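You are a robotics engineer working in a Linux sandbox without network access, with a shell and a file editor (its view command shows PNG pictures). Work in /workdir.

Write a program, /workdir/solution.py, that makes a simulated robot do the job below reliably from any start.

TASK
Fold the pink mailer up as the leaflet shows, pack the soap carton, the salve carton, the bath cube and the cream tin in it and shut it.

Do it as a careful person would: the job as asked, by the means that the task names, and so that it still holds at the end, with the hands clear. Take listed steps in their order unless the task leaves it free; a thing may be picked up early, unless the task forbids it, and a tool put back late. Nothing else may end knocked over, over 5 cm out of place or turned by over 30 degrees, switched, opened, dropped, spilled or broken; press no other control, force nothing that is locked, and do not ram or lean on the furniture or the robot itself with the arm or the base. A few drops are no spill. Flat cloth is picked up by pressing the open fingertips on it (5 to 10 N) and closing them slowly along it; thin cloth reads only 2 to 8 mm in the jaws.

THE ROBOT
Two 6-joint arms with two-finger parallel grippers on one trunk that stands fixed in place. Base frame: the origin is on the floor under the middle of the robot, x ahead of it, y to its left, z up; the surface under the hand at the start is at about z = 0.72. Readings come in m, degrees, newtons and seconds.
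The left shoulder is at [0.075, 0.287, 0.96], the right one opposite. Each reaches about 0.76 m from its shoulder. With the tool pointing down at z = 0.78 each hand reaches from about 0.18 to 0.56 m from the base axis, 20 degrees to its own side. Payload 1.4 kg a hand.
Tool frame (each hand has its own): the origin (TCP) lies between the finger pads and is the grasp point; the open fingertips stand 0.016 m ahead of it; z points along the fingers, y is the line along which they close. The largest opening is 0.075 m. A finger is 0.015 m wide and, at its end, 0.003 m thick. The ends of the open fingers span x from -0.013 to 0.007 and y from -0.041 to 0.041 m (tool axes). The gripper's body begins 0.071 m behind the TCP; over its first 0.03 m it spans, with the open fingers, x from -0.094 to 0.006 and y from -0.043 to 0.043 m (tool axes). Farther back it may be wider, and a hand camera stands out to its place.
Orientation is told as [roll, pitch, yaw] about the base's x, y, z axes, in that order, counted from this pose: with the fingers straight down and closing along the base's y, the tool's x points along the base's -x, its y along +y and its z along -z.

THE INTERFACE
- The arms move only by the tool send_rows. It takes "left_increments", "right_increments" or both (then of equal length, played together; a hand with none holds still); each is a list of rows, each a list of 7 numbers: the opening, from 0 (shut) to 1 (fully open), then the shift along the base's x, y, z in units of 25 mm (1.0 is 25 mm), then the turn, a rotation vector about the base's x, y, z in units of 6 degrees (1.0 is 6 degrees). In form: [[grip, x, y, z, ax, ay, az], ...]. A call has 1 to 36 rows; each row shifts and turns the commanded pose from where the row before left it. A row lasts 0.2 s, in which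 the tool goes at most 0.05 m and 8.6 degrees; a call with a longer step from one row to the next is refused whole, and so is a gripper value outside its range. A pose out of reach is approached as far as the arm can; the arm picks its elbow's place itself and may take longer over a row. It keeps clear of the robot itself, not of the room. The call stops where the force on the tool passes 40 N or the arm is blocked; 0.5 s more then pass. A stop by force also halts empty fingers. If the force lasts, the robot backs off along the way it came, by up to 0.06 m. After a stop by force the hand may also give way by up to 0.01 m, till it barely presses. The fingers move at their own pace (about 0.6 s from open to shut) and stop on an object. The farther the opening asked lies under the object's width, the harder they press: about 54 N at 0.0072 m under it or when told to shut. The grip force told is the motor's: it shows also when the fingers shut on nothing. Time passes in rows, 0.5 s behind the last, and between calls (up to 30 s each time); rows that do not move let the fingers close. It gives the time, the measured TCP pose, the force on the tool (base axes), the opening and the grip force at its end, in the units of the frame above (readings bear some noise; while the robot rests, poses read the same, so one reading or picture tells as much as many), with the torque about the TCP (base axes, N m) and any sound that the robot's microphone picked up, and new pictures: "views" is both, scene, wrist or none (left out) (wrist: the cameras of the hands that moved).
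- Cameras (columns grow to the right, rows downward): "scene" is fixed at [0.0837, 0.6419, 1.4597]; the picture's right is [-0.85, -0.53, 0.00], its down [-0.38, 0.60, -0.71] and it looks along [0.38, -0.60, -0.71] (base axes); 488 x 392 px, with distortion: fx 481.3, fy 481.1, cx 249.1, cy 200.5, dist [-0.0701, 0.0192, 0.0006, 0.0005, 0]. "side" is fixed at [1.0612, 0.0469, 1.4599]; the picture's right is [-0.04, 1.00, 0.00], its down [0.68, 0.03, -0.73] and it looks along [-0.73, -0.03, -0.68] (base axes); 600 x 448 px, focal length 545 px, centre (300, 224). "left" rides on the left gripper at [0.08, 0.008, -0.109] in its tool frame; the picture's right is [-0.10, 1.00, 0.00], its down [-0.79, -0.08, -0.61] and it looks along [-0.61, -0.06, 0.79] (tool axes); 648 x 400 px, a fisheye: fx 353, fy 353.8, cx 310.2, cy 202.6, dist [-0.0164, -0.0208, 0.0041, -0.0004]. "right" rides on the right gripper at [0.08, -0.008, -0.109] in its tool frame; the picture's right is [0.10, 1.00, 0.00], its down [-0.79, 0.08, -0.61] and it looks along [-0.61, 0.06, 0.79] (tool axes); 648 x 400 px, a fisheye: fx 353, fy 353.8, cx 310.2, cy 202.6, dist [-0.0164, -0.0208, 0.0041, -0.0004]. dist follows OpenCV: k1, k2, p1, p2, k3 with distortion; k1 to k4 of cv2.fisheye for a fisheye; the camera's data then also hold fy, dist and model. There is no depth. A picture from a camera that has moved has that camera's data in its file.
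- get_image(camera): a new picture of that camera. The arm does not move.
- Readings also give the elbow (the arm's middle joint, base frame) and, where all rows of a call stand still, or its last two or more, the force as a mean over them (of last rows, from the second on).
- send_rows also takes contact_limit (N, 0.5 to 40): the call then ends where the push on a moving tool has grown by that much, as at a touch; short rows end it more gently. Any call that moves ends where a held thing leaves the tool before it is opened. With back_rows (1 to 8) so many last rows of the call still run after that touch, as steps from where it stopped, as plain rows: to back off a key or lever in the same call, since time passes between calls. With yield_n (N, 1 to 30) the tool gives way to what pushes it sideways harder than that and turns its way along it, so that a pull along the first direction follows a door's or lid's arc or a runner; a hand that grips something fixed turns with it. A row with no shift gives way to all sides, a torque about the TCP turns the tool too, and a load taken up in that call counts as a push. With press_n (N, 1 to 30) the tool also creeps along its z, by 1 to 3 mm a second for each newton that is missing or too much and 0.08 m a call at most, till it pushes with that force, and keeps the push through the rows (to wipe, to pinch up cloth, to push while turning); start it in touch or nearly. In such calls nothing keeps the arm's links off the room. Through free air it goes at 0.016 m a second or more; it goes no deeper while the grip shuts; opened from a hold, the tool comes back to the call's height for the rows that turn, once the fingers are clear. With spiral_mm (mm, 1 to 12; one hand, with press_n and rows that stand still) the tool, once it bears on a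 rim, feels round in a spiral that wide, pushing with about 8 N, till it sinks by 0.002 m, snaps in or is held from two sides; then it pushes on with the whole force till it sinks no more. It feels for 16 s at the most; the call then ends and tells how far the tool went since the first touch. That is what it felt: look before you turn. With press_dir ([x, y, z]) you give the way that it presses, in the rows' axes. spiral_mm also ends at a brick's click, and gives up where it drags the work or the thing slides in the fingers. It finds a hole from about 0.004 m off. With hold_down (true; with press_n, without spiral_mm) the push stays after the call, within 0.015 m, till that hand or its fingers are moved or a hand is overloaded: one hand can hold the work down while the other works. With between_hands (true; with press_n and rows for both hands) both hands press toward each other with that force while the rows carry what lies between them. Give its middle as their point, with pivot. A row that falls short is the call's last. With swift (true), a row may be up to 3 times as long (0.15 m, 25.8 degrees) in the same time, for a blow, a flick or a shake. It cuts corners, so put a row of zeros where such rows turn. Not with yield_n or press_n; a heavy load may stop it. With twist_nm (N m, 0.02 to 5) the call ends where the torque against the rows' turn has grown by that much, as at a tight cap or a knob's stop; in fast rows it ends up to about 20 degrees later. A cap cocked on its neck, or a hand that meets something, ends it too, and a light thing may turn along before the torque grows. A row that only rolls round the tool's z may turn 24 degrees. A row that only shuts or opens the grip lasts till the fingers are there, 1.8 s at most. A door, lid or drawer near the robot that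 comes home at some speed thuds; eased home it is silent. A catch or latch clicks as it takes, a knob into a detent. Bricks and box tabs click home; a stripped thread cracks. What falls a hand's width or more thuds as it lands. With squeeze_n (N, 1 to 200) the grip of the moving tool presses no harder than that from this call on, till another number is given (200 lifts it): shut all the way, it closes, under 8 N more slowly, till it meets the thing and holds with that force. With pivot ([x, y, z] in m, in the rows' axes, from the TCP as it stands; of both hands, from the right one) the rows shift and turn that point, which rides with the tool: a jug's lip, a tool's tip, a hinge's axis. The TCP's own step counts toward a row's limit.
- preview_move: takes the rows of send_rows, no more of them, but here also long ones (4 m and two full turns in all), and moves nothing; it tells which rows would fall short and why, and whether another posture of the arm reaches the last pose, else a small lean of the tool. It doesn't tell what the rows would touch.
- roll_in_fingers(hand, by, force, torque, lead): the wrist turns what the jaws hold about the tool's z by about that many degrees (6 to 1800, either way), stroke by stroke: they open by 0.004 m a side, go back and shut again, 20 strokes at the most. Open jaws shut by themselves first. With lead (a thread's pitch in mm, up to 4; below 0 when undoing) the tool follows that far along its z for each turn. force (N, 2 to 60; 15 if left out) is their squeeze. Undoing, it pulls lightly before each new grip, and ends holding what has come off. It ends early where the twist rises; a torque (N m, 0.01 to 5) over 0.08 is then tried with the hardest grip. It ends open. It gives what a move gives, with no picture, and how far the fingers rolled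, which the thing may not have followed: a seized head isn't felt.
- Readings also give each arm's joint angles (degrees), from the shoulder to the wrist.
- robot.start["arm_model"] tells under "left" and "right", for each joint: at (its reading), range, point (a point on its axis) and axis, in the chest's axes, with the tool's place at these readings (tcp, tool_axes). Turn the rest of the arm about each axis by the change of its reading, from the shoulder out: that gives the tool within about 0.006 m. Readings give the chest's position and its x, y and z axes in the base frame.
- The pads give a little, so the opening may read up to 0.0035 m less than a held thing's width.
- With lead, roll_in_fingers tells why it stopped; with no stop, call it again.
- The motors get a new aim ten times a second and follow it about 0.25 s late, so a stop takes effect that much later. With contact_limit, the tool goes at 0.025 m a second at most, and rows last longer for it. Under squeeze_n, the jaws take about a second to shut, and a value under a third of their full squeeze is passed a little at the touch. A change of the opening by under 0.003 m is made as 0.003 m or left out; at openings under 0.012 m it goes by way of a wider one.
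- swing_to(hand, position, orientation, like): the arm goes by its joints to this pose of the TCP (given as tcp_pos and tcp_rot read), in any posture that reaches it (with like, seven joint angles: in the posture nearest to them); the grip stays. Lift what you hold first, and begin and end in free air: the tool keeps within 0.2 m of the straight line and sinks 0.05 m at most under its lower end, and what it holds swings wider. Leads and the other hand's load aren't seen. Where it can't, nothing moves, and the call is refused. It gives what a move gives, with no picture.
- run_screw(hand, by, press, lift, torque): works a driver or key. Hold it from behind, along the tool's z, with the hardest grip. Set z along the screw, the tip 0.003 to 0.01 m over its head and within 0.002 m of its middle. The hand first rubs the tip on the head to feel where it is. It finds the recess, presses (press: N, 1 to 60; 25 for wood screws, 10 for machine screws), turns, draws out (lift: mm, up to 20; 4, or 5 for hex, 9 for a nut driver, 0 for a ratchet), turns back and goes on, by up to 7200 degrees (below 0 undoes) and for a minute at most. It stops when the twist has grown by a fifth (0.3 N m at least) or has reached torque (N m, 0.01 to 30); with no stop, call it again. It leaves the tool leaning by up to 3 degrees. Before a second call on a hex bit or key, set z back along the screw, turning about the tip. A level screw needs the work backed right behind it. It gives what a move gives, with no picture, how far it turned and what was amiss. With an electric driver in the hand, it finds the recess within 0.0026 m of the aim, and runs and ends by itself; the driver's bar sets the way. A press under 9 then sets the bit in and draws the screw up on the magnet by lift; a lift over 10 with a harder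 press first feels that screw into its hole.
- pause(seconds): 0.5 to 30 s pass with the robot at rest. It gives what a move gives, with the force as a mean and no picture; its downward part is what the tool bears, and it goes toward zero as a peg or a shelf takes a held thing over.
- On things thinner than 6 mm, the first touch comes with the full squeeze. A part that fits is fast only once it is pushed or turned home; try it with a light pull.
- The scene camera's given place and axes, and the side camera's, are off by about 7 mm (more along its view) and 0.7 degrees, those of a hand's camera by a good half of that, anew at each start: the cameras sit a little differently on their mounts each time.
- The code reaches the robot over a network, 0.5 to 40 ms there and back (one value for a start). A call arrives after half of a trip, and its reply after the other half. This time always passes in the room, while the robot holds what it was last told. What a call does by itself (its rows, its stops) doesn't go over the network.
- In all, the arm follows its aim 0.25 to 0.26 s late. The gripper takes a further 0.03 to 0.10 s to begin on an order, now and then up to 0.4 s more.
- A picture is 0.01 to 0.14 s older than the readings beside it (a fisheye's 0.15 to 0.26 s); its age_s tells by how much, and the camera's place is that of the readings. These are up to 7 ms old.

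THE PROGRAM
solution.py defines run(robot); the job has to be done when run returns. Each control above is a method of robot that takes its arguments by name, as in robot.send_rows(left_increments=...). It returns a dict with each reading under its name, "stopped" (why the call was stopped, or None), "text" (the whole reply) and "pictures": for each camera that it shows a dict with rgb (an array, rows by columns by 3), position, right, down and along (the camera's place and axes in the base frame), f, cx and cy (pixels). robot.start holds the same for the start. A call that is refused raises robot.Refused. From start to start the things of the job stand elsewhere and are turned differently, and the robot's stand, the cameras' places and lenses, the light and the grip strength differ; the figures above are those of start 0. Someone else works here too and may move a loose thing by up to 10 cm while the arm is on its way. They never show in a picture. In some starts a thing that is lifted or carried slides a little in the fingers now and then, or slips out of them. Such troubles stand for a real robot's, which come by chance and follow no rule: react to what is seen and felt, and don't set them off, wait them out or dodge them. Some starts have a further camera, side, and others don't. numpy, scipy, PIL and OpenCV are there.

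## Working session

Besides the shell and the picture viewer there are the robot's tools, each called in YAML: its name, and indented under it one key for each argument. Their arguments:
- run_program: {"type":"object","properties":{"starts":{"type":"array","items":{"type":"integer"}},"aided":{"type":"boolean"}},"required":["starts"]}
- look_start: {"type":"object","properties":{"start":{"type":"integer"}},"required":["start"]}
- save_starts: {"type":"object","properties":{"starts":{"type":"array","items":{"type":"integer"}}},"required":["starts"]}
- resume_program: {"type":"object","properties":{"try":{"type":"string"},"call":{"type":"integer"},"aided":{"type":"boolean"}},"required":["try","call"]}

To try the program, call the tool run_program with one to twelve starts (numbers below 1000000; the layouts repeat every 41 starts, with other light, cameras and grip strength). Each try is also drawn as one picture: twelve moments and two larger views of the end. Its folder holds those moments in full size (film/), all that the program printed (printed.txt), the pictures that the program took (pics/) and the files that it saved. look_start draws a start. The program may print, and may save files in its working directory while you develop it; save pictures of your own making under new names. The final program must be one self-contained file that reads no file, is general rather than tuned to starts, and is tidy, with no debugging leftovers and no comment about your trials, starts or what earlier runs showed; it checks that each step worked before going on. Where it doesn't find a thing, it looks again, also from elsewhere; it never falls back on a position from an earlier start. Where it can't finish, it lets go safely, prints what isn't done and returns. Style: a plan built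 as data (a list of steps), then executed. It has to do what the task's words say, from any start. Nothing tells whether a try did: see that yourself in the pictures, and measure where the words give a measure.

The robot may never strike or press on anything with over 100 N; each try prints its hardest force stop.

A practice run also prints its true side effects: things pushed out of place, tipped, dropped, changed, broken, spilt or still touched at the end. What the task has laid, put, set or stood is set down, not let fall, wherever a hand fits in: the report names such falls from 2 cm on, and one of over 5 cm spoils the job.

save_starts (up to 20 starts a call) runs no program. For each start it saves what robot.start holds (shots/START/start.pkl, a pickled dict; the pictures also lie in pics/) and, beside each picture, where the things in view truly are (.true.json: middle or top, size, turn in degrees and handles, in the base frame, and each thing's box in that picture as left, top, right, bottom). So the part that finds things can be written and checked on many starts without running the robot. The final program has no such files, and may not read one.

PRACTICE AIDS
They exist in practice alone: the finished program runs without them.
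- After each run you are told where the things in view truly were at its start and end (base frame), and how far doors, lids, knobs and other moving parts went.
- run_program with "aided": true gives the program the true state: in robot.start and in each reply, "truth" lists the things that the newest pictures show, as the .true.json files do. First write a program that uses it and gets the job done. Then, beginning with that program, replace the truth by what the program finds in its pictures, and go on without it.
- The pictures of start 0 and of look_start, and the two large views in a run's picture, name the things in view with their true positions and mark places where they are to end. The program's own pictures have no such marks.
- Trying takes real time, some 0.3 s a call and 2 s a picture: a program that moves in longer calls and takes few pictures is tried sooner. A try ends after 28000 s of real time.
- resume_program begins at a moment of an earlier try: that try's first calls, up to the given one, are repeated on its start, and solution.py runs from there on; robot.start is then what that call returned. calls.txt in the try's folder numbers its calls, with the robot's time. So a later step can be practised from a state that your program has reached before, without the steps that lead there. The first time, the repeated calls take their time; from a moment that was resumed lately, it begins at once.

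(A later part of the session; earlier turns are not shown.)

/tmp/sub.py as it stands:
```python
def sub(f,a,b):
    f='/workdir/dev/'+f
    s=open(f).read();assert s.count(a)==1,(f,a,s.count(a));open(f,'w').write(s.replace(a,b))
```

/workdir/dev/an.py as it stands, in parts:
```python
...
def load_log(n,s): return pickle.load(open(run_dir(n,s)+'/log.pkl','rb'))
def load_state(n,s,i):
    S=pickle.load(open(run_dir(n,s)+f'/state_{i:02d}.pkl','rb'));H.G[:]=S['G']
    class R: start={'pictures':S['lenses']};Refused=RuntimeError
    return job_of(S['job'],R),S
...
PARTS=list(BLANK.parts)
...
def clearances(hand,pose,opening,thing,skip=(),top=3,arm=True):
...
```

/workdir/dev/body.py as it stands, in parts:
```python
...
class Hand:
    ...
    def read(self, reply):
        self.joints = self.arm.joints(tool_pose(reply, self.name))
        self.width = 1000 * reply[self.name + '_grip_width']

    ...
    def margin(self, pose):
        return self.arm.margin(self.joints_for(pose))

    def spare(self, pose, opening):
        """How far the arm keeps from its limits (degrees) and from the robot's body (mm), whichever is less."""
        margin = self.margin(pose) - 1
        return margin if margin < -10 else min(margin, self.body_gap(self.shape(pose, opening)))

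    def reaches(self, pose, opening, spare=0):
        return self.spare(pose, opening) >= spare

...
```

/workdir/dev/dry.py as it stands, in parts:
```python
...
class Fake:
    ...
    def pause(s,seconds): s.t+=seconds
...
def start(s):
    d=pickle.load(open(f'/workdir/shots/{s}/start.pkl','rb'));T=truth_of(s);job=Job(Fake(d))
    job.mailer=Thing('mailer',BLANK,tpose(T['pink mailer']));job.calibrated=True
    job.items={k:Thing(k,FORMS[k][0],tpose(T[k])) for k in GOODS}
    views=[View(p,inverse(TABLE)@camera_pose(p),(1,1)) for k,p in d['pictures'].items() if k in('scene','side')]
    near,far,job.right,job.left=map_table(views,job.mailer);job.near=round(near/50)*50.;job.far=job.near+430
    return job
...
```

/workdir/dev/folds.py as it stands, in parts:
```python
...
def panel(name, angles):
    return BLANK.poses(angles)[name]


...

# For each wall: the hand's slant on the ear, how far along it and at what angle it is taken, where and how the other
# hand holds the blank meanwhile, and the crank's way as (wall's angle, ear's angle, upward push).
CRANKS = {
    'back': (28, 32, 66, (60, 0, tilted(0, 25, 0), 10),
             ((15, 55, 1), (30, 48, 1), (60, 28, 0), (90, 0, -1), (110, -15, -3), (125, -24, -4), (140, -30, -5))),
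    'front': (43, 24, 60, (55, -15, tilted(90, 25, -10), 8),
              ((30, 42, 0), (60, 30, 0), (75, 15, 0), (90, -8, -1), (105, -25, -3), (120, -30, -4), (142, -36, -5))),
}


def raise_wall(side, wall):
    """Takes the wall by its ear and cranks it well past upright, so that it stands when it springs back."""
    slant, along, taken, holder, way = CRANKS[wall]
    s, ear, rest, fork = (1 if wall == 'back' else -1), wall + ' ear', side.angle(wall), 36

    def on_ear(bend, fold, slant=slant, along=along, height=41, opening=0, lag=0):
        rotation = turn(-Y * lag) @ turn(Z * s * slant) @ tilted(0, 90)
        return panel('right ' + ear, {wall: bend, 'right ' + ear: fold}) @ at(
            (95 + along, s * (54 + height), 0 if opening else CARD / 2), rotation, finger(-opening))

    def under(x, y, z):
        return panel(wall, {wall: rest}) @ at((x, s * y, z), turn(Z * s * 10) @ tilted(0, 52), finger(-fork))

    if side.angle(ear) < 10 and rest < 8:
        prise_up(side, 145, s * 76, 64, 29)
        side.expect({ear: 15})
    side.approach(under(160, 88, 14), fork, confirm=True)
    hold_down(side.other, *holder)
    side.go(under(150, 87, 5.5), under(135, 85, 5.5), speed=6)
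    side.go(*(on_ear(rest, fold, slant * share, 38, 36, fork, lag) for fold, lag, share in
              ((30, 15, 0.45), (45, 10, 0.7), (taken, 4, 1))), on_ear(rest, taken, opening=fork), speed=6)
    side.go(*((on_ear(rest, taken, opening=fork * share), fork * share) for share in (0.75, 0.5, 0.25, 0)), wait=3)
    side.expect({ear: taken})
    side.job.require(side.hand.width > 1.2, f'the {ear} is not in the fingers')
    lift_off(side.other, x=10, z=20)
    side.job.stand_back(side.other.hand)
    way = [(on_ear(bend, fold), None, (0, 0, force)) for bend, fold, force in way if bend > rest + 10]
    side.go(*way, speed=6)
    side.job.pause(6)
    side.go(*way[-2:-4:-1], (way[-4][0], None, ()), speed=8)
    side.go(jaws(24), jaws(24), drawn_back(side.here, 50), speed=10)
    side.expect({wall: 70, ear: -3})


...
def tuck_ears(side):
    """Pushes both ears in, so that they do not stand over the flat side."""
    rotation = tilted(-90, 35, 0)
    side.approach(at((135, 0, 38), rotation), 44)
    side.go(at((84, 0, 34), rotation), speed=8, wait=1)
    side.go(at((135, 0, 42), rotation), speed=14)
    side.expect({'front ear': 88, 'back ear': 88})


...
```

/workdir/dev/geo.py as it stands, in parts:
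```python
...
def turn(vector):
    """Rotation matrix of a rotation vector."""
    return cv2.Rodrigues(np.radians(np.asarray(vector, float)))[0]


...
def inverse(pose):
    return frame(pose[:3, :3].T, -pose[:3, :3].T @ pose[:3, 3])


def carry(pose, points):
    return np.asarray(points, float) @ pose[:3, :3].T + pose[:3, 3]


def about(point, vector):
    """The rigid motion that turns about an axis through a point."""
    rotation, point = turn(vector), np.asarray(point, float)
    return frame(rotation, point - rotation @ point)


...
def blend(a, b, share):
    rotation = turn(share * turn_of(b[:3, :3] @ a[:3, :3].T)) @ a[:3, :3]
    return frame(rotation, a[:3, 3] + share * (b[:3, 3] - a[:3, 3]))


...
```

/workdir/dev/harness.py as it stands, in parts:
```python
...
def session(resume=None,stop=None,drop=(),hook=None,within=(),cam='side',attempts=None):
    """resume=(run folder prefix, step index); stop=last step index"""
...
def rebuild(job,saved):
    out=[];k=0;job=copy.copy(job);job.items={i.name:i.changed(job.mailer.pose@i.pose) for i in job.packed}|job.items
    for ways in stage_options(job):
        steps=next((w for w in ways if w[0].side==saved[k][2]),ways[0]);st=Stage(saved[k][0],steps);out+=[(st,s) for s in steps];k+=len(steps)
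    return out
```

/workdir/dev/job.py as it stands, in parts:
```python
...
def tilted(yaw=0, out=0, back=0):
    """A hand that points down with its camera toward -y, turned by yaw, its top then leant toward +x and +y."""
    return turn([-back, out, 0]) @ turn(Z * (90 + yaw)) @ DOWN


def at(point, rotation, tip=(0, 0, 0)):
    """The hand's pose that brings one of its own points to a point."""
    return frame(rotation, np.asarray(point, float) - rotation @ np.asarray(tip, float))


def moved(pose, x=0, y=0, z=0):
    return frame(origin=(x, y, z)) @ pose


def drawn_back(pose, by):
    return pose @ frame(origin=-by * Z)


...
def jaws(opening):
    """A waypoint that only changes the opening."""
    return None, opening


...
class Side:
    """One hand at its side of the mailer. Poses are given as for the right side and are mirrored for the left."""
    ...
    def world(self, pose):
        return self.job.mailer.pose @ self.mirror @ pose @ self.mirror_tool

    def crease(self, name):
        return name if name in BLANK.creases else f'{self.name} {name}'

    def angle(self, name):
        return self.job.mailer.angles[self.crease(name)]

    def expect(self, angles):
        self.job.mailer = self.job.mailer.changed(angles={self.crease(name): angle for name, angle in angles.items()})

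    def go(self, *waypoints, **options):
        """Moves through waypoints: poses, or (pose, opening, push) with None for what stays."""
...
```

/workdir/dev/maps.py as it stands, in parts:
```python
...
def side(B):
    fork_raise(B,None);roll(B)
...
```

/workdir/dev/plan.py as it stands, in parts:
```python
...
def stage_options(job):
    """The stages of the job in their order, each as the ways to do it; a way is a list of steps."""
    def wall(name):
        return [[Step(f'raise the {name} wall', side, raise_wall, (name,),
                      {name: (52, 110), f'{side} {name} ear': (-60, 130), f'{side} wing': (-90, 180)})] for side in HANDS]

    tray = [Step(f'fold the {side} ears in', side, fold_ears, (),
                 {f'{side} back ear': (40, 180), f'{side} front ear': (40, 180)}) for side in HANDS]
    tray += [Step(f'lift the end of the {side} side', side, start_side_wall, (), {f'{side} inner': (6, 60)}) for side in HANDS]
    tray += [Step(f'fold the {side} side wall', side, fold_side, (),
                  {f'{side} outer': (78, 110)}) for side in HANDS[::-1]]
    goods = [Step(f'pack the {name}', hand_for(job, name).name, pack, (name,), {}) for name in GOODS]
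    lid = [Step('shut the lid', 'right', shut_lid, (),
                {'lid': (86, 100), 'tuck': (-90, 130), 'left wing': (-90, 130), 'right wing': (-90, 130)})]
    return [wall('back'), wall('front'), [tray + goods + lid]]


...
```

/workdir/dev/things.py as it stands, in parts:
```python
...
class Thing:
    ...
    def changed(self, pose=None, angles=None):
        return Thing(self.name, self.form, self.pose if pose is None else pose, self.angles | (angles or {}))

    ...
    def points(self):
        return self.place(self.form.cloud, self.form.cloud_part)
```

```bash
cd /workdir/dev; cat geo.py; cat an.py; wc -l *.py
```

```text
import collections
import contextlib
import copy
import functools
import itertools
import math
import re
import cv2
import numpy as np
from scipy.spatial.transform import Rotation

# ---------------------------------------------------------------- geometry
# Lengths are in millimetres and angles in degrees throughout.

DOWN = np.diag([-1.0, 1.0, -1.0])
X, Y, Z = np.eye(3)


def unit(v):
    v = np.asarray(v, float)
    return v / (np.linalg.norm(v, axis=-1, keepdims=True) + 1e-12)


def turn(vector):
    """Rotation matrix of a rotation vector."""
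    return cv2.Rodrigues(np.radians(np.asarray(vector, float)))[0]


def turn_of(matrix):
    return Rotation.from_matrix(matrix).as_rotvec(degrees=True)


def frame(rotation=np.eye(3), origin=(0, 0, 0)):
    pose = np.eye(4)
    pose[:3, :3], pose[:3, 3] = rotation, origin
    return pose


def inverse(pose):
    return frame(pose[:3, :3].T, -pose[:3, :3].T @ pose[:3, 3])


def carry(pose, points):
    return np.asarray(points, float) @ pose[:3, :3].T + pose[:3, 3]


def about(point, vector):
    """The rigid motion that turns about an axis through a point."""
    rotation, point = turn(vector), np.asarray(point, float)
    return frame(rotation, point - rotation @ point)


def nudge(six):
    return frame(turn(six[3:6]), six[:3])


def blend(a, b, share):
    rotation = turn(share * turn_of(b[:3, :3] @ a[:3, :3].T)) @ a[:3, :3]
    return frame(rotation, a[:3, 3] + share * (b[:3, 3] - a[:3, 3]))


def offset(a, b, radius=100):
    """How far apart two poses are, at that distance from their origins."""
    return np.linalg.norm((a - b)[:3, 3]) + radius * np.radians(np.linalg.norm(turn_of(a[:3, :3] @ b[:3, :3].T)))


def wrap(angle, period=360.0):
    return (angle + period / 2) % period - period / 2


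def camera_pose(picture):
    u, _, vt = np.linalg.svd(np.array([picture['right'], picture['down'], picture['along']], float).T)
    return frame(u @ vt, 1000 * np.asarray(picture['position'], float))


def project(picture, pose, points):
    """Pixels of points for a camera at that pose; NaN where they cannot be seen."""
    p = (np.asarray(points, float) - pose[:3, 3]) @ pose[:3, :3]
    k = picture.get('dist')
    radius = np.hypot(p[..., 0], p[..., 1]) + 1e-9
    angle = np.arctan2(radius, p[..., 2])
    if picture.get('model') == 'fisheye':
        a = np.minimum(angle, 1.45)
        s = a * a
        scale = a * (1 + s * (k[0] + s * (k[1] + s * (k[2] + s * k[3])))) / radius
        x, y = p[..., 0] * scale, p[..., 1] * scale
    else:
        scale = np.tan(np.minimum(angle, 0.95)) / radius
        x, y = p[..., 0] * scale, p[..., 1] * scale
        if k is not None:
            s = x * x + y * y
            gain = 1 + s * (k[0] + s * (k[1] + s * k[4]))
            x, y = (x * gain + 2 * k[2] * x * y + k[3] * (s + 2 * x * x),
                    y * gain + k[2] * (s + 2 * y * y) + 2 * k[3] * x * y)
    return np.stack([picture['f'] * x + picture['cx'], picture.get('fy', picture['f']) * y + picture['cy']], -1)


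def rays(picture, pose, pixels):
    """Directions of the lines of sight through pixels."""
    pixels = np.asarray(pixels, float).reshape(-1, 1, 2)
    lens = np.array([[picture['f'], 0, picture['cx']], [0, picture.get('fy', picture['f']), picture['cy']], [0, 0, 1]])
    k = picture.get('dist')
    if picture.get('model') == 'fisheye':
        flat = cv2.fisheye.undistortPoints(pixels, lens, np.asarray(k, float))
    else:
        flat = cv2.undistortPoints(pixels, lens, None if k is None else np.asarray(k, float))
    flat = flat.reshape(-1, 2)
    return unit(np.c_[flat, np.ones(len(flat))]) @ pose[:3, :3].T


def sample(image, pixels, border=0):
    pixels = np.asarray(pixels, np.float32)
    return cv2.remap(image, pixels[..., 0], pixels[..., 1], cv2.INTER_LINEAR, borderValue=border)
# analysis helpers
from harness import *
import harness as H,glob
def run_dir(n,s): return glob.glob(f'/workdir/runs/{n:03d}_start{s}')[0]
def load_log(n,s): return pickle.load(open(run_dir(n,s)+'/log.pkl','rb'))
def load_state(n,s,i):
    S=pickle.load(open(run_dir(n,s)+f'/state_{i:02d}.pkl','rb'));H.G[:]=S['G']
    class R: start={'pictures':S['lenses']};Refused=RuntimeError
    return job_of(S['job'],R),S
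def local(job,e,name,M=None):
    h=job.body.hands[name];h.read(e);M=e['M'] if M is None else M;m=np.diag([h.side,1,1,1])
    return m@inverse(M)@h.pose@np.diag([1,h.side,1,1]),m@inverse(M)@e['goal'][name][0]@np.diag([1,h.side,1,1])
def trace(n,s,a,b,i=0):
    job,S=load_state(n,s,i)
    for e in load_log(n,s):
        if a<=e['n']<=b and e['call']=='send_rows':
            o=f"{e['n']} {e['where'].split('/')[-1]}"
            for name in HANDS:
                if name+'_increments' in e['args']:
                    p,g=local(job,e,name);o+=f" {name[0]} {p[:3,3]} off {(p-g)[:3,3]} w {e[name+'_grip_width']*1000:.1f}"
            print(o)
PARTS=list(BLANK.parts)
def label(hand,opening,i):
    n=len(hand_shape(2*round(float(opening)/2),hand.side));hs=hand_shape(2*round(float(opening)/2),hand.side)
    if i>=n: return ['upper','fore','wrist','yoke','link'][sum(int(i-n>=k) for k in (8,17,18,19))]
    return str(hs[i].round().astype(int).tolist())
def clearances(hand,pose,opening,thing,skip=(),top=3,arm=True):
    if arm: s=hand.shape(pose,opening)
    else: hs=hand_shape(2*round(float(opening)/2),hand.side);s=np.c_[carry(pose,hs[:,:3]),hs[:,3]]
    out=[((s[:,2]-s[:,3]).min(),'table',label(hand,opening,(s[:,2]-s[:,3]).argmin()))]
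    for k,name in enumerate(PARTS):
        if name in skip: continue
        d=cKDTree(thing.points[BLANK.cloud_part==k]).query(s[:,:3])[0]-s[:,3]-1.4;out.append((d.min(),short(name),label(hand,opening,d.argmin())))
    return ' '.join(f'{b}:{a:.0f}{c}' for a,b,c in sorted(out)[:top])
    34 an.py
   310 body.py
    17 build.py
    38 cal0.py
    24 cal1.py
    42 calib.py
    31 cam.py
    57 dry.py
    68 fit0.py
   495 folds.py
   113 geo.py
   185 harness.py
   373 job.py
    67 kin.py
   396 lab.py
    11 ls.py
    52 maps.py
   107 model.py
    16 mont.py
    68 off.py
    17 parts.py
   399 plan.py
   108 rig.py
   266 sight.py
   140 things.py
    23 vt.py
  3457 total
```

```bash
cd /workdir/dev; cat > /tmp/e.py <<'EOF'
exec(open('/tmp/sub.py').read())
sub('folds.py','''# For each wall: the hand's slant on the ear, how far along it and at what angle it is taken, where and how the other
# hand holds the blank meanwhile, and the crank's way as (wall's angle, ear's angle, upward push).
CRANKS = {
    'back': (28, 32, 66, (60, 0, tilted(0, 25, 0), 10),
             ((15, 55, 1), (30, 48, 1), (60, 28, 0), (90, 0, -1), (110, -15, -3), (125, -24, -4), (140, -30, -5))),
    'front': (43, 24, 60, (55, -15, tilted(90, 25, -10), 8),
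              ((30, 42, 0), (60, 30, 0), (75, 15, 0), (90, -8, -1), (105, -25, -3), (120, -30, -4), (142, -36, -5))),
}
''','''# For each wall: the hand's slant on the ear, how far along it and at what angle it is taken, where and how the other
# hand holds the blank meanwhile, the crank's way as (wall's angle, ear's angle, upward push), the angle that it goes
# on to if the arm reaches that far, and the angle that the wall springs back to.
CRANKS = {
    'back': (28, 32, 66, (60, 0, tilted(0, 25, 0), 10),
             ((15, 55, 1), (30, 48, 1), (60, 28, 0), (90, 0, -1), (110, -15, -3), (125, -24, -4), (140, -30, -5)), 140, 70),
    'front': (43, 24, 60, (55, -15, tilted(90, 25, -10), 8),
              ((30, 42, 0), (60, 30, 0), (75, 15, 0), (90, -8, -1), (105, -25, -3), (120, -30, -4), (142, -36, -5)), 156, 80),
}
''')
sub('folds.py','''    slant, along, taken, holder, way = CRANKS[wall]
''','''    slant, along, taken, holder, way, utmost, standing = CRANKS[wall]
''')
sub('folds.py','''    if side.angle(ear) < 10 and rest < 8:
''','''    def further(reached):
        """The ways to go on from that angle, the farthest first; some draw the blank along a little."""
        for bend, (yaw, y), less, fold in itertools.product(
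                range(utmost, reached, -2), ((0, 0), (0, -12), (-6, -12), (0, -24), (-12, -24)), (0, 4), (-38, -34, -30)):
            pose = on_ear(bend, fold, slant - less)
            yield moved(about(pose[:3, 3], Z * yaw) @ pose, y=y)

    if side.angle(ear) < 10 and rest < 8:
''')
sub('folds.py','''    way = [(on_ear(bend, fold), None, (0, 0, force)) for bend, fold, force in way if bend > rest + 10]
    side.go(*way, speed=6)
    side.job.pause(6)
    side.go(*way[-2:-4:-1], (way[-4][0], None, ()), speed=8)
    side.go(jaws(24), jaws(24), drawn_back(side.here, 50), speed=10)
    side.expect({wall: 70, ear: -3})
''','''    beyond = [] if side.job.rehearsing else next(
        ([pose] for pose in further(way[-1][0]) if side.hand.reaches(side.world(pose), 0, 1.5)), [])
    way = [(on_ear(bend, fold), None, (0, 0, force)) for bend, fold, force in way if bend > min(rest, 70) + 10]
    side.go(*way, *beyond, speed=6)
    side.job.pause(6)
    side.go(*way[:-4:-1], (way[-4][0], None, ()), speed=8)
    side.go(jaws(24), jaws(24), drawn_back(side.here, 50), speed=10)
    side.expect({wall: standing, ear: -3})
''')
EOF
python3 /tmp/e.py
cat > /tmp/t.py <<'EOF'
from an import *
def on_ear(bend, fold, slant=43, along=24, height=41):
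    return panel('right front ear', {'front': bend, 'right front ear': fold}) @ at((95 + along, -(54 + height), CARD / 2), turn(Z * -slant) @ tilted(0, 90))
for s in (29,20,22,25,31,23,27,17,24,26,28,21):
  try:
    job,S=load_state(123,s,1);L=load_log(123,s);plan=rebuild(job,S['plan']);st,step=plan[1]
    M=[e['M'] for e in L if e['call']=='pause' and 'raise_wall' in e['where']][1]
  except Exception as e: print(s,e);continue
  job.mailer=job.mailer.changed(M);side=Side(job,step.side);h=side.hand
  for bend, (yaw, y), less, fold in itertools.product(range(156, 142, -2), ((0, 0), (0, -12), (-6, -12), (0, -24), (-12, -24)), (0, 4), (-38, -34, -30)):
      p=on_ear(bend,fold,43-less);p=moved(about(p[:3,3],Z*yaw)@p,y=y)
      if h.reaches(side.world(p),0,1.5):
          a=on_ear(142,-36)
          m=min(h.spare(side.world(blend(a,p,t)),0) for t in np.linspace(0,1,7))
          th=job.mailer.changed(angles={'front':bend,'back':68,side.crease('front ear'):fold})
          print(s,step.side,bend,yaw,y,less,fold,round(m,1),clearances(h,side.world(on_ear(bend,fold,43-less)),0,th,skip=[side.crease('front ear')]));break
EOF
python3 - < /tmp/t.py; python3 dry.py 3
```

```text
29 right 156 0 -24 4 -38 3.1 Rwing:-5[86, -8, -138, 19] front:19[6, 0, 0, 0] Router:27[6, 2, 0, 0]
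20 left 156 0 -12 4 -38 1.5 Lwing:-5[86, 8, -138, 19] front:19[6, 0, 0, 0] Louter:27[6, -2, 0, 0]
22 left 156 0 -12 4 -38 2.5 Lwing:-4[86, 8, -138, 19] front:19[6, 0, 0, 0] Louter:27[6, -2, 0, 0]
25 right 156 0 -12 4 -38 2.0 Rwing:-5[86, -8, -138, 19] front:19[6, 0, 0, 0] Router:27[6, 2, 0, 0]
31 left 156 0 -24 4 -38 2.1 Lwing:-5[86, 8, -138, 19] front:19[6, 0, 0, 0] Louter:27[6, -2, 0, 0]
23 left 156 0 -24 4 -38 2.9 Lwing:-5[86, 8, -138, 19] front:19[6, 0, 0, 0] Louter:27[6, -2, 0, 0]
27 left 156 0 -12 4 -38 1.8 Lwing:-5[86, 8, -138, 19] front:19[6, 0, 0, 0] Louter:27[6, -2, 0, 0]
17 left 156 0 0 4 -38 2.6 Lwing:-5[86, 8, -138, 19] front:19[6, 0, 0, 0] Louter:27[6, -2, 0, 0]
24 list index out of range
26 [Errno 2] No such file or directory: '/workdir/runs/123_start26/state_01.pkl'
28 [Errno 2] No such file or directory: '/workdir/runs/123_start28/state_01.pkl'
21 list index out of range
3 [449. 122. -95.] 300.0 [382.  74. -64.]l [ 372.   85. -118.]l [410. -20. -94.]l 0 D Aso 1 D 2 Asa Acr D 3 4 5 6 7 8 9 10 11 12 | t 926 n 329 p 206 cpu 71
```

```bash
cd /workdir/dev; cat > /tmp/t.py <<'EOF'
from an import *
def on_ear(bend, fold, slant=43, along=24, height=41):
    return panel('right front ear', {'front': bend, 'right front ear': fold}) @ at((95 + along, -(54 + height), CARD / 2), turn(Z * -slant) @ tilted(0, 90))
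job,S=load_state(123,29,1);L=load_log(123,29);plan=rebuild(job,S['plan']);st,step=plan[1]
M=[e['M'] for e in L if e['call']=='pause' and 'raise_wall' in e['where']][1]
job.mailer=job.mailer.changed(M);side=Side(job,step.side);h=side.hand
for bend,fold,sl in ((120,-30,43),(142,-36,43),(148,-38,43),(152,-38,43),(156,-38,43),(148,-38,39),(152,-38,39),(156,-38,39),(156,-42,39),(156,-42,43),(156,-46,43)):
    th=job.mailer.changed(angles={'front':bend,'back':68,side.crease('front ear'):fold})
    p=on_ear(bend,fold,sl)
    print(bend,fold,sl,carry(p,(86,-8,-138)).round(),round(h.margin(side.world(p)),1),clearances(h,side.world(p),0,th,skip=[side.crease('front ear')]))
print(job.mailer.angles)
w=PARTS.index('right wing');P=carry(inverse(job.mailer.pose),job.mailer.points[BLANK.cloud_part==w]);print(P.min(0),P.max(0))
EOF
python3 - < /tmp/t.py
```

```text
120 -30 43 [148.  10. 193.] 28.6 front:19[6, 0, 0, 0] Router:36[-6, 2, 0, 0] table:39[-94, 30, -68, 0]
142 -36 43 [144.  74. 159.] 11.3 front:19[6, 0, 0, 0] Rwing:24[86, -8, -138, 19] Router:33[-6, 2, 0, 0]
148 -38 43 [142.  89. 146.] 6.2 Rwing:4[86, -8, -138, 19] front:19[6, 0, 0, 0] Router:31[-6, 2, 0, 0]
152 -38 43 [142.  99. 136.] 0.7 Rwing:-9[86, -8, -138, 19] front:19[6, 0, 0, 0] Router:29[0, 2, 0, 0]
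156 -38 43 [142. 108. 125.] -5.1 Rwing:-13[86, -8, -138, 19] front:19[6, 0, 0, 0] Router:27[6, 2, 0, 0]
148 -38 39 [151.  83. 150.] 6.9 Rwing:14[86, -8, -138, 19] front:19[6, 0, 0, 0] Router:31[-6, 2, 0, 0]
152 -38 39 [151.  93. 140.] 4.8 Rwing:2[86, -8, -138, 19] front:19[6, 0, 0, 0] Router:29[0, 2, 0, 0]
156 -38 39 [151. 102. 130.] -0.6 Rwing:-5[86, -8, -138, 19] front:19[6, 0, 0, 0] Router:27[6, 2, 0, 0]
156 -42 39 [147. 100. 133.] -1.0 Rwing:-8[86, -8, -138, 19] front:19[6, 0, 0, 0] Router:28[6, 2, 0, 0]
156 -42 43 [139. 106. 128.] -1.2 Rwing:-17[86, -8, -138, 19] front:19[6, 0, 0, 0] Router:28[6, 2, 0, 0]
156 -46 43 [135. 105. 131.] -5.5 Rwing:-19[86, -8, -138, 19] front:19[6, 0, 0, 0] lid:28[86, -8, -138, 19]
{'front': np.float64(-3.823823992874125e-05), 'back': np.float64(80.64789311695924), 'lid': np.float64(0.00021713720582565153), 'tuck': np.float64(8.812664742465558e-05), 'right front ear': np.float64(3.663657345954803e-05), 'right back ear': np.float64(-7.434308582932287e-05), 'right outer': np.float64(-4.143204829014964e-05), 'right top': np.float64(-3.2519176507867124e-05), 'right inner': np.float64(-3.0179400610576274e-05), 'right wing': np.float64(5.026451323229841e-05), 'left front ear': np.float64(-5.4036076685975504e-05), 'left back ear': np.float64(-0.5974206321955073), 'left outer': np.float64(0.00020867568196171853), 'left top': np.float64(0.0001040894767650625), 'left inner': np.float64(9.250844002264976e-05), 'left wing': np.float64(1.2533045534718101)}
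[87.  63.9 61.5] [136.   79.5 156.3]
```

```bash
cd /workdir/dev; cat > /tmp/e.py <<'EOF'
exec(open('/tmp/sub.py').read())
sub('folds.py','''        for bend, (yaw, y), less, fold in itertools.product(
                range(utmost, reached, -2), ((0, 0), (0, -12), (-6, -12), (0, -24), (-12, -24)), (0, 4), (-38, -34, -30)):
            pose = on_ear(bend, fold, slant - less)
''','''        for bend, (yaw, y), fold in itertools.product(
                range(utmost, reached, -2), ((0, 0), (0, -12), (-6, -12), (0, -24), (-12, -24)), (-38, -34, -30)):
            pose = on_ear(bend, fold, slant - 4)
''')
sub('folds.py',', 156, 80),',', 154, 80),')
EOF
python3 /tmp/e.py
cat > /workdir/solution.py <<'EOF'
import sys; sys.path.insert(0,'/workdir/dev')
from harness import *
def run(robot):
    odd=int(round(robot.start['left_tcp_pos'][0]*1e4))%2
    session(attempts=3,within=dict(raise_wall=36,press_tabs=36,gather=36,roll_in=36,fold_tuck=36,lead_tuck_in=36,shut_lid=36,fold_wings=0),cam='side',drop=('side',) if odd else ())(robot)
EOF
python3 dry.py 5
```

```text
5 [445.  12. -55.] 350.0 [390.  46. -62.]l [ 382. -105.  -65.]r [410. -28. -94.]l 0 Aso D 1 Acr Asa D 2 D 3 4 5 6 7 8 9 10 11 12 | t 956 n 331 p 206 cpu 77
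```

run_program:
  starts: [29,20,31,17,16,19,26,28,21,24,22,25]
  aided: true

```text
start 29: the program ran to its end; ended at 1337 s after 739 calls; force stops 0; side effects: none; picture: runs/132_start29/film.png
truly, at the start (base frame, m): pink mailer middle [0.349, -0.056, 0.721], turned -68.0 degrees; soap carton middle [0.29, 0.313, 0.73], turned -77.0 degrees; pink mailer inside top [0.353, -0.054, 0.723], turned -68.0 degrees; salve carton middle [0.293, -0.323, 0.73], turned -99.0 degrees; bath cube middle [0.397, 0.344, 0.731], turned -79.0 degrees; cream tin middle [0.41, -0.317, 0.729], turned -100.0 degrees; pink mailer left wall top middle [0.289, 0.092, 0.721], turned to 0.0 degrees (shut 90.0, open 0.0); pink mailer left inner wall middle [0.277, 0.122, 0.721], turned to 0.0 degrees (shut 90.0, open 0.0); pink mailer left outer wall middle [0.301, 0.062, 0.721], turned to -0.0 degrees (shut 90.0, open 0.0); pink mailer right front ear middle [0.319, -0.196, 0.721], turned to -0.0 degrees (shut 90.0, open 0.0); pink mailer right outer wall middle [0.398, -0.174, 0.721], turned to -0.0 degrees (shut 90.0, open 0.0); pink mailer right wall top middle [0.41, -0.204, 0.721], turned to 0.0 degrees (shut 90.0, open 0.0); pink mailer left back ear middle [0.38, 0.085, 0.721], turned to 0.0 degrees (shut 90.0, open 0.0); pink mailer right inner wall middle [0.422, -0.233, 0.721], turned to 0.0 degrees (shut 90.0, open 0.0); pink mailer left front ear middle [0.229, 0.023, 0.721], turned to -0.0 degrees (shut 90.0, open 0.0); pink mailer front wall middle [0.273, -0.087, 0.721], turned to 0.0 degrees (shut 90.0, open 0.0)
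truly, at the end (base frame, m): pink mailer middle [0.399, -0.019, 0.721], turned -89.0 degrees; pink mailer right wall top middle [0.401, -0.115, 0.779], turned to 93.1 degrees (shut 90.0, open 0.0); pink mailer left wall top middle [0.398, 0.076, 0.779], turned to 93.7 degrees (shut 90.0, open 0.0); pink mailer right outer wall middle [0.401, -0.118, 0.751], turned to 89.5 degrees (shut 90.0, open 0.0); pink mailer right inner wall middle [0.401, -0.111, 0.751], turned to 86.1 degrees (shut 90.0, open 0.0); pink mailer right lid wing middle [0.401, -0.102, 0.757], turned to 103.2 degrees (shut 90.0, open 0.0); pink mailer left outer wall middle [0.398, 0.079, 0.751], turned to 89.5 degrees (shut 90.0, open 0.0); pink mailer left inner wall middle [0.398, 0.072, 0.751], turned to 85.6 degrees (shut 90.0, open 0.0); pink mailer left lid wing middle [0.399, 0.063, 0.757], turned to 103.2 degrees (shut 90.0, open 0.0); pink mailer lid middle [0.4, -0.019, 0.777], turned to 91.3 degrees (shut 90.0, open 0.0); pink mailer front wall middle [0.345, -0.02, 0.75], turned to 89.2 degrees (shut 90.0, open 0.0); pink mailer back wall middle [0.453, -0.019, 0.751], turned to 91.2 degrees (shut 90.0, open 0.0); mailer leaflet middle [0.77, 0.02, 0.853], turned -90.0 degrees
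truly, parts that move: pink mailer left wall top turns from 90 (shut) to 0 (open) degrees: 0 at the start, -0.4 to 99.3 on the way, 93.7 at the end; pink mailer left inner wall turns from 90 (shut) to 0 (open) degrees: 0 at the start, 0 to 107 on the way, 85.6 at the end; pink mailer left outer wall turns from 90 (shut) to 0 (open) degrees: -0 at the start, -0.1 to 90.4 on the way, 89.5 at the end; pink mailer right front ear turns from 90 (shut) to 0 (open) degrees: -0 at the start, -35.3 to 162.1 on the way, 89.5 at the end; pink mailer right outer wall turns from 90 (shut) to 0 (open) degrees: -0 at the start, -0 to 90.4 on the way, 89.5 at the end; pink mailer right wall top turns from 90 (shut) to 0 (open) degrees: 0 at the start, -0.4 to 105.2 on the way, 93.1 at the end; pink mailer left back ear turns from 90 (shut) to 0 (open) degrees: 0 at the start, -28.9 to 157.6 on the way, 89.5 at the end; pink mailer right inner wall turns from 90 (shut) to 0 (open) degrees: 0 at the start, 0 to 117.3 on the way, 86.1 at the end
fold the right side wall: the tabs do not click
end [13] call 739 t 1336 real 4060 cpu 200 pics 345

start 20: the program ran to its end; ended at 1338 s after 716 calls; force stops 0; side effects: none; picture: runs/132_start20/film.png
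truly, at the start (base frame, m): pink mailer middle [0.375, 0.002, 0.721], turned -124.0 degrees; soap carton middle [0.381, 0.292, 0.73], turned -94.0 degrees; pink mailer inside top [0.378, 0.0, 0.723], turned -124.0 degrees; salve carton middle [0.369, -0.259, 0.73], turned -100.0 degrees; bath cube middle [0.443, 0.348, 0.731], turned -85.0 degrees; cream tin middle [0.485, -0.312, 0.729], turned -59.0 degrees; pink mailer left front ear middle [0.373, 0.146, 0.721], turned to -0.0 degrees (shut 90.0, open 0.0); pink mailer front wall middle [0.306, 0.048, 0.721], turned to 0.0 degrees (shut 90.0, open 0.0); pink mailer left outer wall middle [0.446, 0.108, 0.721], turned to -0.0 degrees (shut 90.0, open 0.0); pink mailer left wall top middle [0.463, 0.135, 0.721], turned to 0.0 degrees (shut 90.0, open 0.0); pink mailer right outer wall middle [0.305, -0.104, 0.721], turned to -0.0 degrees (shut 90.0, open 0.0); pink mailer right wall top middle [0.287, -0.131, 0.721], turned to 0.0 degrees (shut 90.0, open 0.0); pink mailer right inner wall middle [0.269, -0.158, 0.721], turned to 0.0 degrees (shut 90.0, open 0.0); pink mailer right back ear middle [0.377, -0.142, 0.721], turned to 0.0 degrees (shut 90.0, open 0.0); pink mailer left inner wall middle [0.481, 0.162, 0.721], turned to 0.0 degrees (shut 90.0, open 0.0); pink mailer right front ear middle [0.241, -0.052, 0.721], turned to -0.0 degrees (shut 90.0, open 0.0)
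truly, at the end (base frame, m): pink mailer middle [0.406, -0.013, 0.721], turned -93.0 degrees; pink mailer right wall top middle [0.401, -0.108, 0.779], turned to 92.7 degrees (shut 90.0, open 0.0); pink mailer left wall top middle [0.412, 0.082, 0.779], turned to 94.6 degrees (shut 90.0, open 0.0); pink mailer right outer wall middle [0.401, -0.111, 0.751], turned to 89.5 degrees (shut 90.0, open 0.0); pink mailer left outer wall middle [0.412, 0.086, 0.751], turned to 89.6 degrees (shut 90.0, open 0.0); pink mailer right inner wall middle [0.402, -0.104, 0.751], turned to 86.5 degrees (shut 90.0, open 0.0); pink mailer right lid wing middle [0.403, -0.095, 0.757], turned to 103.2 degrees (shut 90.0, open 0.0); pink mailer left inner wall middle [0.411, 0.079, 0.75], turned to 85.1 degrees (shut 90.0, open 0.0); pink mailer left lid wing middle [0.412, 0.069, 0.757], turned to 103.3 degrees (shut 90.0, open 0.0); pink mailer lid middle [0.407, -0.013, 0.777], turned to 91.5 degrees (shut 90.0, open 0.0); pink mailer back wall middle [0.46, -0.016, 0.751], turned to 91.0 degrees (shut 90.0, open 0.0); pink mailer front wall middle [0.352, -0.01, 0.75], turned to 89.4 degrees (shut 90.0, open 0.0)
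truly, parts that move: pink mailer left front ear turns from 90 (shut) to 0 (open) degrees: -0 at the start, -34.7 to 160.5 on the way, 89.5 at the end; pink mailer front wall turns from 90 (shut) to 0 (open) degrees: 0 at the start, -0.2 to 147.4 on the way, 89.4 at the end; pink mailer left outer wall turns from 90 (shut) to 0 (open) degrees: -0 at the start, -0.2 to 90.4 on the way, 89.6 at the end; pink mailer left wall top turns from 90 (shut) to 0 (open) degrees: 0 at the start, -0.5 to 110.8 on the way, 94.6 at the end; pink mailer right outer wall turns from 90 (shut) to 0 (open) degrees: -0 at the start, -0 to 90.4 on the way, 89.5 at the end; pink mailer right wall top turns from 90 (shut) to 0 (open) degrees: 0 at the start, -0.4 to 98.2 on the way, 92.7 at the end; pink mailer right inner wall turns from 90 (shut) to 0 (open) degrees: 0 at the start, 0 to 107.9 on the way, 86.5 at the end; pink mailer right back ear turns from 90 (shut) to 0 (open) degrees: 0 at the start, -29.5 to 155.2 on the way, 89.5 at the end
shut the lid: the lid is at 86 degrees
end [13] call 716 t 1337 real 4017 cpu 205 pics 337

start 31: the program ran to its end; ended at 1260 s after 612 calls; force stops 0; side effects: none; picture: runs/132_start31/film.png
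truly, at the start (base frame, m): pink mailer middle [0.324, 0.022, 0.721], turned -75.0 degrees; soap carton middle [0.287, 0.31, 0.73], turned -95.0 degrees; pink mailer inside top [0.328, 0.023, 0.723], turned -75.0 degrees; salve carton middle [0.256, -0.383, 0.73], turned -92.0 degrees; bath cube middle [0.35, 0.295, 0.731], turned -97.0 degrees; cream tin middle [0.359, -0.342, 0.729], turned -103.0 degrees; pink mailer right inner wall middle [0.373, -0.163, 0.721], turned to 0.0 degrees (shut 90.0, open 0.0); pink mailer right wall top middle [0.365, -0.133, 0.721], turned to 0.0 degrees (shut 90.0, open 0.0); pink mailer right outer wall middle [0.357, -0.101, 0.721], turned to -0.0 degrees (shut 90.0, open 0.0); pink mailer right front ear middle [0.275, -0.114, 0.721], turned to -0.0 degrees (shut 90.0, open 0.0); pink mailer right back ear middle [0.433, -0.072, 0.721], turned to 0.0 degrees (shut 90.0, open 0.0); pink mailer left outer wall middle [0.291, 0.145, 0.721], turned to -0.0 degrees (shut 90.0, open 0.0); pink mailer left wall top middle [0.283, 0.177, 0.721], turned to 0.0 degrees (shut 90.0, open 0.0); pink mailer left back ear middle [0.373, 0.158, 0.721], turned to 0.0 degrees (shut 90.0, open 0.0); pink mailer left front ear middle [0.215, 0.116, 0.721], turned to -0.0 degrees (shut 90.0, open 0.0); pink mailer left inner wall middle [0.275, 0.207, 0.721], turned to 0.0 degrees (shut 90.0, open 0.0)
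truly, at the end (base frame, m): pink mailer right wall top middle [0.399, -0.109, 0.779], turned to 93.3 degrees (shut 90.0, open 0.0); pink mailer left wall top middle [0.406, 0.082, 0.779], turned to 93.6 degrees (shut 90.0, open 0.0); pink mailer right outer wall middle [0.399, -0.112, 0.751], turned to 89.5 degrees (shut 90.0, open 0.0); pink mailer left outer wall middle [0.406, 0.085, 0.751], turned to 89.5 degrees (shut 90.0, open 0.0); pink mailer right inner wall middle [0.399, -0.105, 0.751], turned to 86.0 degrees (shut 90.0, open 0.0); pink mailer right lid wing middle [0.4, -0.096, 0.757], turned to 103.3 degrees (shut 90.0, open 0.0); pink mailer left inner wall middle [0.406, 0.078, 0.751], turned to 85.7 degrees (shut 90.0, open 0.0); pink mailer left lid wing middle [0.406, 0.069, 0.757], turned to 103.3 degrees (shut 90.0, open 0.0); pink mailer lid middle [0.403, -0.014, 0.777], turned to 91.5 degrees (shut 90.0, open 0.0); pink mailer front wall middle [0.348, -0.012, 0.75], turned to 89.4 degrees (shut 90.0, open 0.0); pink mailer back wall middle [0.456, -0.015, 0.751], turned to 91.0 degrees (shut 90.0, open 0.0); mailer leaflet middle [0.718, -0.003, 0.853], turned -90.0 degrees
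truly, parts that move: pink mailer right inner wall turns from 90 (shut) to 0 (open) degrees: 0 at the start, 0 to 109.6 on the way, 86 at the end; pink mailer right wall top turns from 90 (shut) to 0 (open) degrees: 0 at the start, -0.5 to 98.9 on the way, 93.3 at the end; pink mailer right outer wall turns from 90 (shut) to 0 (open) degrees: -0 at the start, -0.1 to 90.4 on the way, 89.5 at the end; pink mailer right front ear turns from 90 (shut) to 0 (open) degrees: -0 at the start, -35 to 160.9 on the way, 89.5 at the end; pink mailer right back ear turns from 90 (shut) to 0 (open) degrees: 0 at the start, -29.1 to 156.7 on the way, 89.5 at the end; pink mailer left outer wall turns from 90 (shut) to 0 (open) degrees: -0 at the start, -0.1 to 90.4 on the way, 89.5 at the end; pink mailer left wall top turns from 90 (shut) to 0 (open) degrees: 0 at the start, -0.3 to 101.5 on the way, 93.6 at the end; pink mailer left back ear turns from 90 (shut) to 0 (open) degrees: 0 at the start, -1.2 to 152.2 on the way, 89.5 at the end
shut the lid: the lid is at 86 degrees
end [13] call 612 t 1259 real 3823 cpu 180 pics 258

start 17: the program ran to its end; ended at 1242 s after 678 calls; force stops 0; side effects: none; picture: runs/132_start17/film.png
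truly, at the start (base frame, m): pink mailer middle [0.448, -0.036, 0.721], turned -86.0 degrees; soap carton middle [0.354, 0.265, 0.73], turned -82.0 degrees; pink mailer inside top [0.452, -0.036, 0.723], turned -86.0 degrees; salve carton middle [0.373, -0.376, 0.73], turned -79.0 degrees; bath cube middle [0.466, 0.294, 0.731], turned -97.0 degrees; cream tin middle [0.441, -0.343, 0.729], turned -105.0 degrees; pink mailer right front ear middle [0.376, -0.161, 0.721], turned to -0.0 degrees (shut 90.0, open 0.0); pink mailer right outer wall middle [0.458, -0.164, 0.721], turned to -0.0 degrees (shut 90.0, open 0.0); pink mailer right wall top middle [0.46, -0.196, 0.721], turned to 0.0 degrees (shut 90.0, open 0.0); pink mailer front wall middle [0.365, -0.043, 0.721], turned to 0.0 degrees (shut 90.0, open 0.0); pink mailer right inner wall middle [0.463, -0.228, 0.721], turned to 0.0 degrees (shut 90.0, open 0.0); pink mailer left front ear middle [0.357, 0.076, 0.721], turned to -0.0 degrees (shut 90.0, open 0.0); pink mailer right back ear middle [0.538, -0.148, 0.721], turned to 0.0 degrees (shut 90.0, open 0.0); pink mailer back wall middle [0.531, -0.03, 0.721], turned to -0.0 degrees (shut 90.0, open 0.0); pink mailer left outer wall middle [0.438, 0.091, 0.721], turned to -0.0 degrees (shut 90.0, open 0.0); pink mailer left wall top middle [0.436, 0.123, 0.721], turned to 0.0 degrees (shut 90.0, open 0.0)
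truly, at the end (base frame, m): pink mailer left wall top middle [0.391, 0.084, 0.779], turned to 94.4 degrees (shut 90.0, open 0.0); pink mailer right wall top middle [0.384, -0.107, 0.779], turned to 93.4 degrees (shut 90.0, open 0.0); pink mailer left outer wall middle [0.391, 0.087, 0.751], turned to 89.6 degrees (shut 90.0, open 0.0); pink mailer left inner wall middle [0.391, 0.08, 0.75], turned to 85.1 degrees (shut 90.0, open 0.0); pink mailer left lid wing middle [0.391, 0.071, 0.757], turned to 103.3 degrees (shut 90.0, open 0.0); pink mailer right outer wall middle [0.384, -0.11, 0.751], turned to 89.5 degrees (shut 90.0, open 0.0); pink mailer right inner wall middle [0.384, -0.103, 0.751], turned to 85.9 degrees (shut 90.0, open 0.0); pink mailer right lid wing middle [0.385, -0.094, 0.757], turned to 103.3 degrees (shut 90.0, open 0.0); pink mailer lid middle [0.388, -0.011, 0.777], turned to 91.2 degrees (shut 90.0, open 0.0); pink mailer front wall middle [0.333, -0.009, 0.75], turned to 89.1 degrees (shut 90.0, open 0.0)
truly, parts that move: pink mailer right front ear turns from 90 (shut) to 0 (open) degrees: -0 at the start, -12.6 to 166.5 on the way, 89.5 at the end; pink mailer right outer wall turns from 90 (shut) to 0 (open) degrees: -0 at the start, -0.2 to 90.4 on the way, 89.5 at the end; pink mailer right wall top turns from 90 (shut) to 0 (open) degrees: 0 at the start, -0.4 to 99.3 on the way, 93.4 at the end; pink mailer front wall turns from 90 (shut) to 0 (open) degrees: 0 at the start, 0 to 148.4 on the way, 89.1 at the end; pink mailer right inner wall turns from 90 (shut) to 0 (open) degrees: 0 at the start, 0 to 102.2 on the way, 85.9 at the end; pink mailer left front ear turns from 90 (shut) to 0 (open) degrees: -0 at the start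, -35.1 to 161.1 on the way, 89.5 at the end; pink mailer right back ear turns from 90 (shut) to 0 (open) degrees: 0 at the start, -28.9 to 152.6 on the way, 89.5 at the end; pink mailer back wall turns from 90 (shut) to 0 (open) degrees: -0 at the start, -0 to 136.9 on the way, 91.3 at the end
end [13] call 678 t 1241 real 3885 cpu 191 pics 317

start 16: the program ran to its end; ended at 1303 s after 640 calls; force stops 0; side effects: none; picture: runs/132_start16/film.png
truly, at the start (base frame, m): pink mailer middle [0.399, -0.024, 0.721], turned -79.0 degrees; soap carton middle [0.383, 0.334, 0.73], turned -68.0 degrees; pink mailer inside top [0.403, -0.024, 0.723], turned -79.0 degrees; salve carton middle [0.352, -0.287, 0.73], turned -87.0 degrees; bath cube middle [0.458, 0.349, 0.731], turned -79.0 degrees; cream tin middle [0.453, -0.301, 0.729], turned -87.0 degrees; pink mailer right front ear middle [0.342, -0.156, 0.721], turned to -0.0 degrees (shut 90.0, open 0.0); pink mailer right outer wall middle [0.424, -0.149, 0.721], turned to -0.0 degrees (shut 90.0, open 0.0); pink mailer right wall top middle [0.43, -0.181, 0.721], turned to 0.0 degrees (shut 90.0, open 0.0); pink mailer right inner wall middle [0.436, -0.212, 0.721], turned to 0.0 degrees (shut 90.0, open 0.0); pink mailer front wall middle [0.318, -0.04, 0.721], turned to 0.0 degrees (shut 90.0, open 0.0); pink mailer right back ear middle [0.502, -0.125, 0.721], turned to 0.0 degrees (shut 90.0, open 0.0); pink mailer left inner wall middle [0.362, 0.164, 0.721], turned to 0.0 degrees (shut 90.0, open 0.0); pink mailer back wall middle [0.48, -0.008, 0.721], turned to -0.0 degrees (shut 90.0, open 0.0); pink mailer left wall top middle [0.368, 0.133, 0.721], turned to 0.0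 degrees (shut 90.0, open 0.0); pink mailer left front ear middle [0.296, 0.076, 0.721], turned to -0.0 degrees (shut 90.0, open 0.0)
truly, at the end (base frame, m): pink mailer left wall top middle [0.414, 0.049, 0.779], turned to 93.6 degrees (shut 90.0, open 0.0); pink mailer left outer wall middle [0.414, 0.053, 0.751], turned to 89.5 degrees (shut 90.0, open 0.0); pink mailer left inner wall middle [0.414, 0.046, 0.751], turned to 85.7 degrees (shut 90.0, open 0.0); pink mailer left lid wing middle [0.414, 0.036, 0.757], turned to 103.3 degrees (shut 90.0, open 0.0); pink mailer right wall top middle [0.407, -0.141, 0.779], turned to 93.3 degrees (shut 90.0, open 0.0); pink mailer right outer wall middle [0.407, -0.144, 0.751], turned to 89.5 degrees (shut 90.0, open 0.0); pink mailer right inner wall middle [0.407, -0.137, 0.751], turned to 86.0 degrees (shut 90.0, open 0.0); pink mailer right lid wing middle [0.409, -0.128, 0.756], turned to 103.2 degrees (shut 90.0, open 0.0); pink mailer lid middle [0.411, -0.046, 0.777], turned to 91.5 degrees (shut 90.0, open 0.0); pink mailer front wall middle [0.356, -0.044, 0.75], turned to 89.4 degrees (shut 90.0, open 0.0); pink mailer back wall middle [0.464, -0.048, 0.751], turned to 91.0 degrees (shut 90.0, open 0.0)
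truly, parts that move: pink mailer right front ear turns from 90 (shut) to 0 (open) degrees: -0 at the start, -34.5 to 161.5 on the way, 89.5 at the end; pink mailer right outer wall turns from 90 (shut) to 0 (open) degrees: -0 at the start, -0 to 90.4 on the way, 89.5 at the end; pink mailer right wall top turns from 90 (shut) to 0 (open) degrees: 0 at the start, -0.5 to 101.6 on the way, 93.3 at the end; pink mailer right inner wall turns from 90 (shut) to 0 (open) degrees: 0 at the start, 0 to 110.1 on the way, 86 at the end; pink mailer front wall turns from 90 (shut) to 0 (open) degrees: 0 at the start, -0.1 to 146.7 on the way, 89.4 at the end; pink mailer right back ear turns from 90 (shut) to 0 (open) degrees: 0 at the start, -1.2 to 154.9 on the way, 89.5 at the end; pink mailer left inner wall turns from 90 (shut) to 0 (open) degrees: 0 at the start, 0 to 108 on the way, 85.7 at the end; pink mailer back wall turns from 90 (shut) to 0 (open) degrees: -0 at the start, -0 to 138.2 on the way, 91 at the end
shut the lid: the lid is at 86 degrees
shut the lid: the lid is at 86 degrees
end [13] call 640 t 1303 real 3940 cpu 194 pics 274

start 19: the simulator could not run this start; take another

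start 26: the program ran to its end; ended at 1205 s after 659 calls; force stops 0; side effects: none; picture: runs/132_start26/film.png
truly, at the start (base frame, m): pink mailer middle [0.345, 0.096, 0.721], turned -128.0 degrees; soap carton middle [0.313, 0.362, 0.73], turned -81.0 degrees; pink mailer inside top [0.348, 0.093, 0.723], turned -128.0 degrees; salve carton middle [0.298, -0.21, 0.73], turned -104.0 degrees; bath cube middle [0.396, 0.396, 0.731], turned -83.0 degrees; cream tin middle [0.401, -0.256, 0.729], turned -91.0 degrees; pink mailer left front ear middle [0.355, 0.24, 0.721], turned to -0.0 degrees (shut 90.0, open 0.0); pink mailer front wall middle [0.28, 0.147, 0.721], turned to 0.0 degrees (shut 90.0, open 0.0); pink mailer right inner wall middle [0.227, -0.054, 0.721], turned to 0.0 degrees (shut 90.0, open 0.0); pink mailer right wall top middle [0.246, -0.03, 0.721], turned to 0.0 degrees (shut 90.0, open 0.0); pink mailer left outer wall middle [0.424, 0.196, 0.721], turned to -0.0 degrees (shut 90.0, open 0.0); pink mailer right outer wall middle [0.266, -0.004, 0.721], turned to -0.0 degrees (shut 90.0, open 0.0); pink mailer right back ear middle [0.336, -0.048, 0.721], turned to 0.0 degrees (shut 90.0, open 0.0); pink mailer left wall top middle [0.444, 0.221, 0.721], turned to 0.0 degrees (shut 90.0, open 0.0); pink mailer left inner wall middle [0.464, 0.246, 0.721], turned to 0.0 degrees (shut 90.0, open 0.0); pink mailer right front ear middle [0.208, 0.053, 0.721], turned to -0.0 degrees (shut 90.0, open 0.0)
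truly, at the end (base frame, m): pink mailer left wall top middle [0.405, 0.085, 0.779], turned to 93.2 degrees (shut 90.0, open 0.0); pink mailer right wall top middle [0.403, -0.105, 0.78], turned to 84.4 degrees (shut 90.0, open 0.0); pink mailer left outer wall middle [0.405, 0.088, 0.751], turned to 89.5 degrees (shut 90.0, open 0.0); pink mailer right outer wall middle [0.403, -0.109, 0.751], turned to 89.6 degrees (shut 90.0, open 0.0); pink mailer left inner wall middle [0.405, 0.081, 0.751], turned to 86.1 degrees (shut 90.0, open 0.0); pink mailer right inner wall middle [0.403, -0.102, 0.752], turned to 95.5 degrees (shut 90.0, open 0.0); pink mailer lid middle [0.405, -0.01, 0.777], turned to 91.5 degrees (shut 90.0, open 0.0); pink mailer front wall middle [0.35, -0.01, 0.75], turned to 89.4 degrees (shut 90.0, open 0.0); mailer leaflet middle [0.77, 0.07, 0.853], turned -90.0 degrees
truly, parts that move: pink mailer left front ear turns from 90 (shut) to 0 (open) degrees: -0 at the start, -28.2 to 161.4 on the way, 89.5 at the end; pink mailer front wall turns from 90 (shut) to 0 (open) degrees: 0 at the start, 0 to 145.2 on the way, 89.4 at the end; pink mailer right inner wall turns from 90 (shut) to 0 (open) degrees: 0 at the start, 0 to 116.6 on the way, 95.5 at the end; pink mailer right wall top turns from 90 (shut) to 0 (open) degrees: 0 at the start, -0.4 to 98.8 on the way, 84.4 at the end; pink mailer left outer wall turns from 90 (shut) to 0 (open) degrees: -0 at the start, -0.1 to 90.4 on the way, 89.5 at the end; pink mailer right outer wall turns from 90 (shut) to 0 (open) degrees: -0 at the start, -0.1 to 90.4 on the way, 89.6 at the end; pink mailer right back ear turns from 90 (shut) to 0 (open) degrees: 0 at the start, -29.3 to 157.9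 on the way, 89.5 at the end; pink mailer left wall top turns from 90 (shut) to 0 (open) degrees: 0 at the start, -0.6 to 103.6 on the way, 93.2 at the end
shut the lid: the lid is at 85 degrees
shut the lid: the lid is at 86 degrees
end [13] call 659 t 1205 real 3606 cpu 186 pics 284

start 28: the program ran to its end; ended at 1286 s after 621 calls; force stops 0; side effects: none; picture: runs/132_start28/film.png
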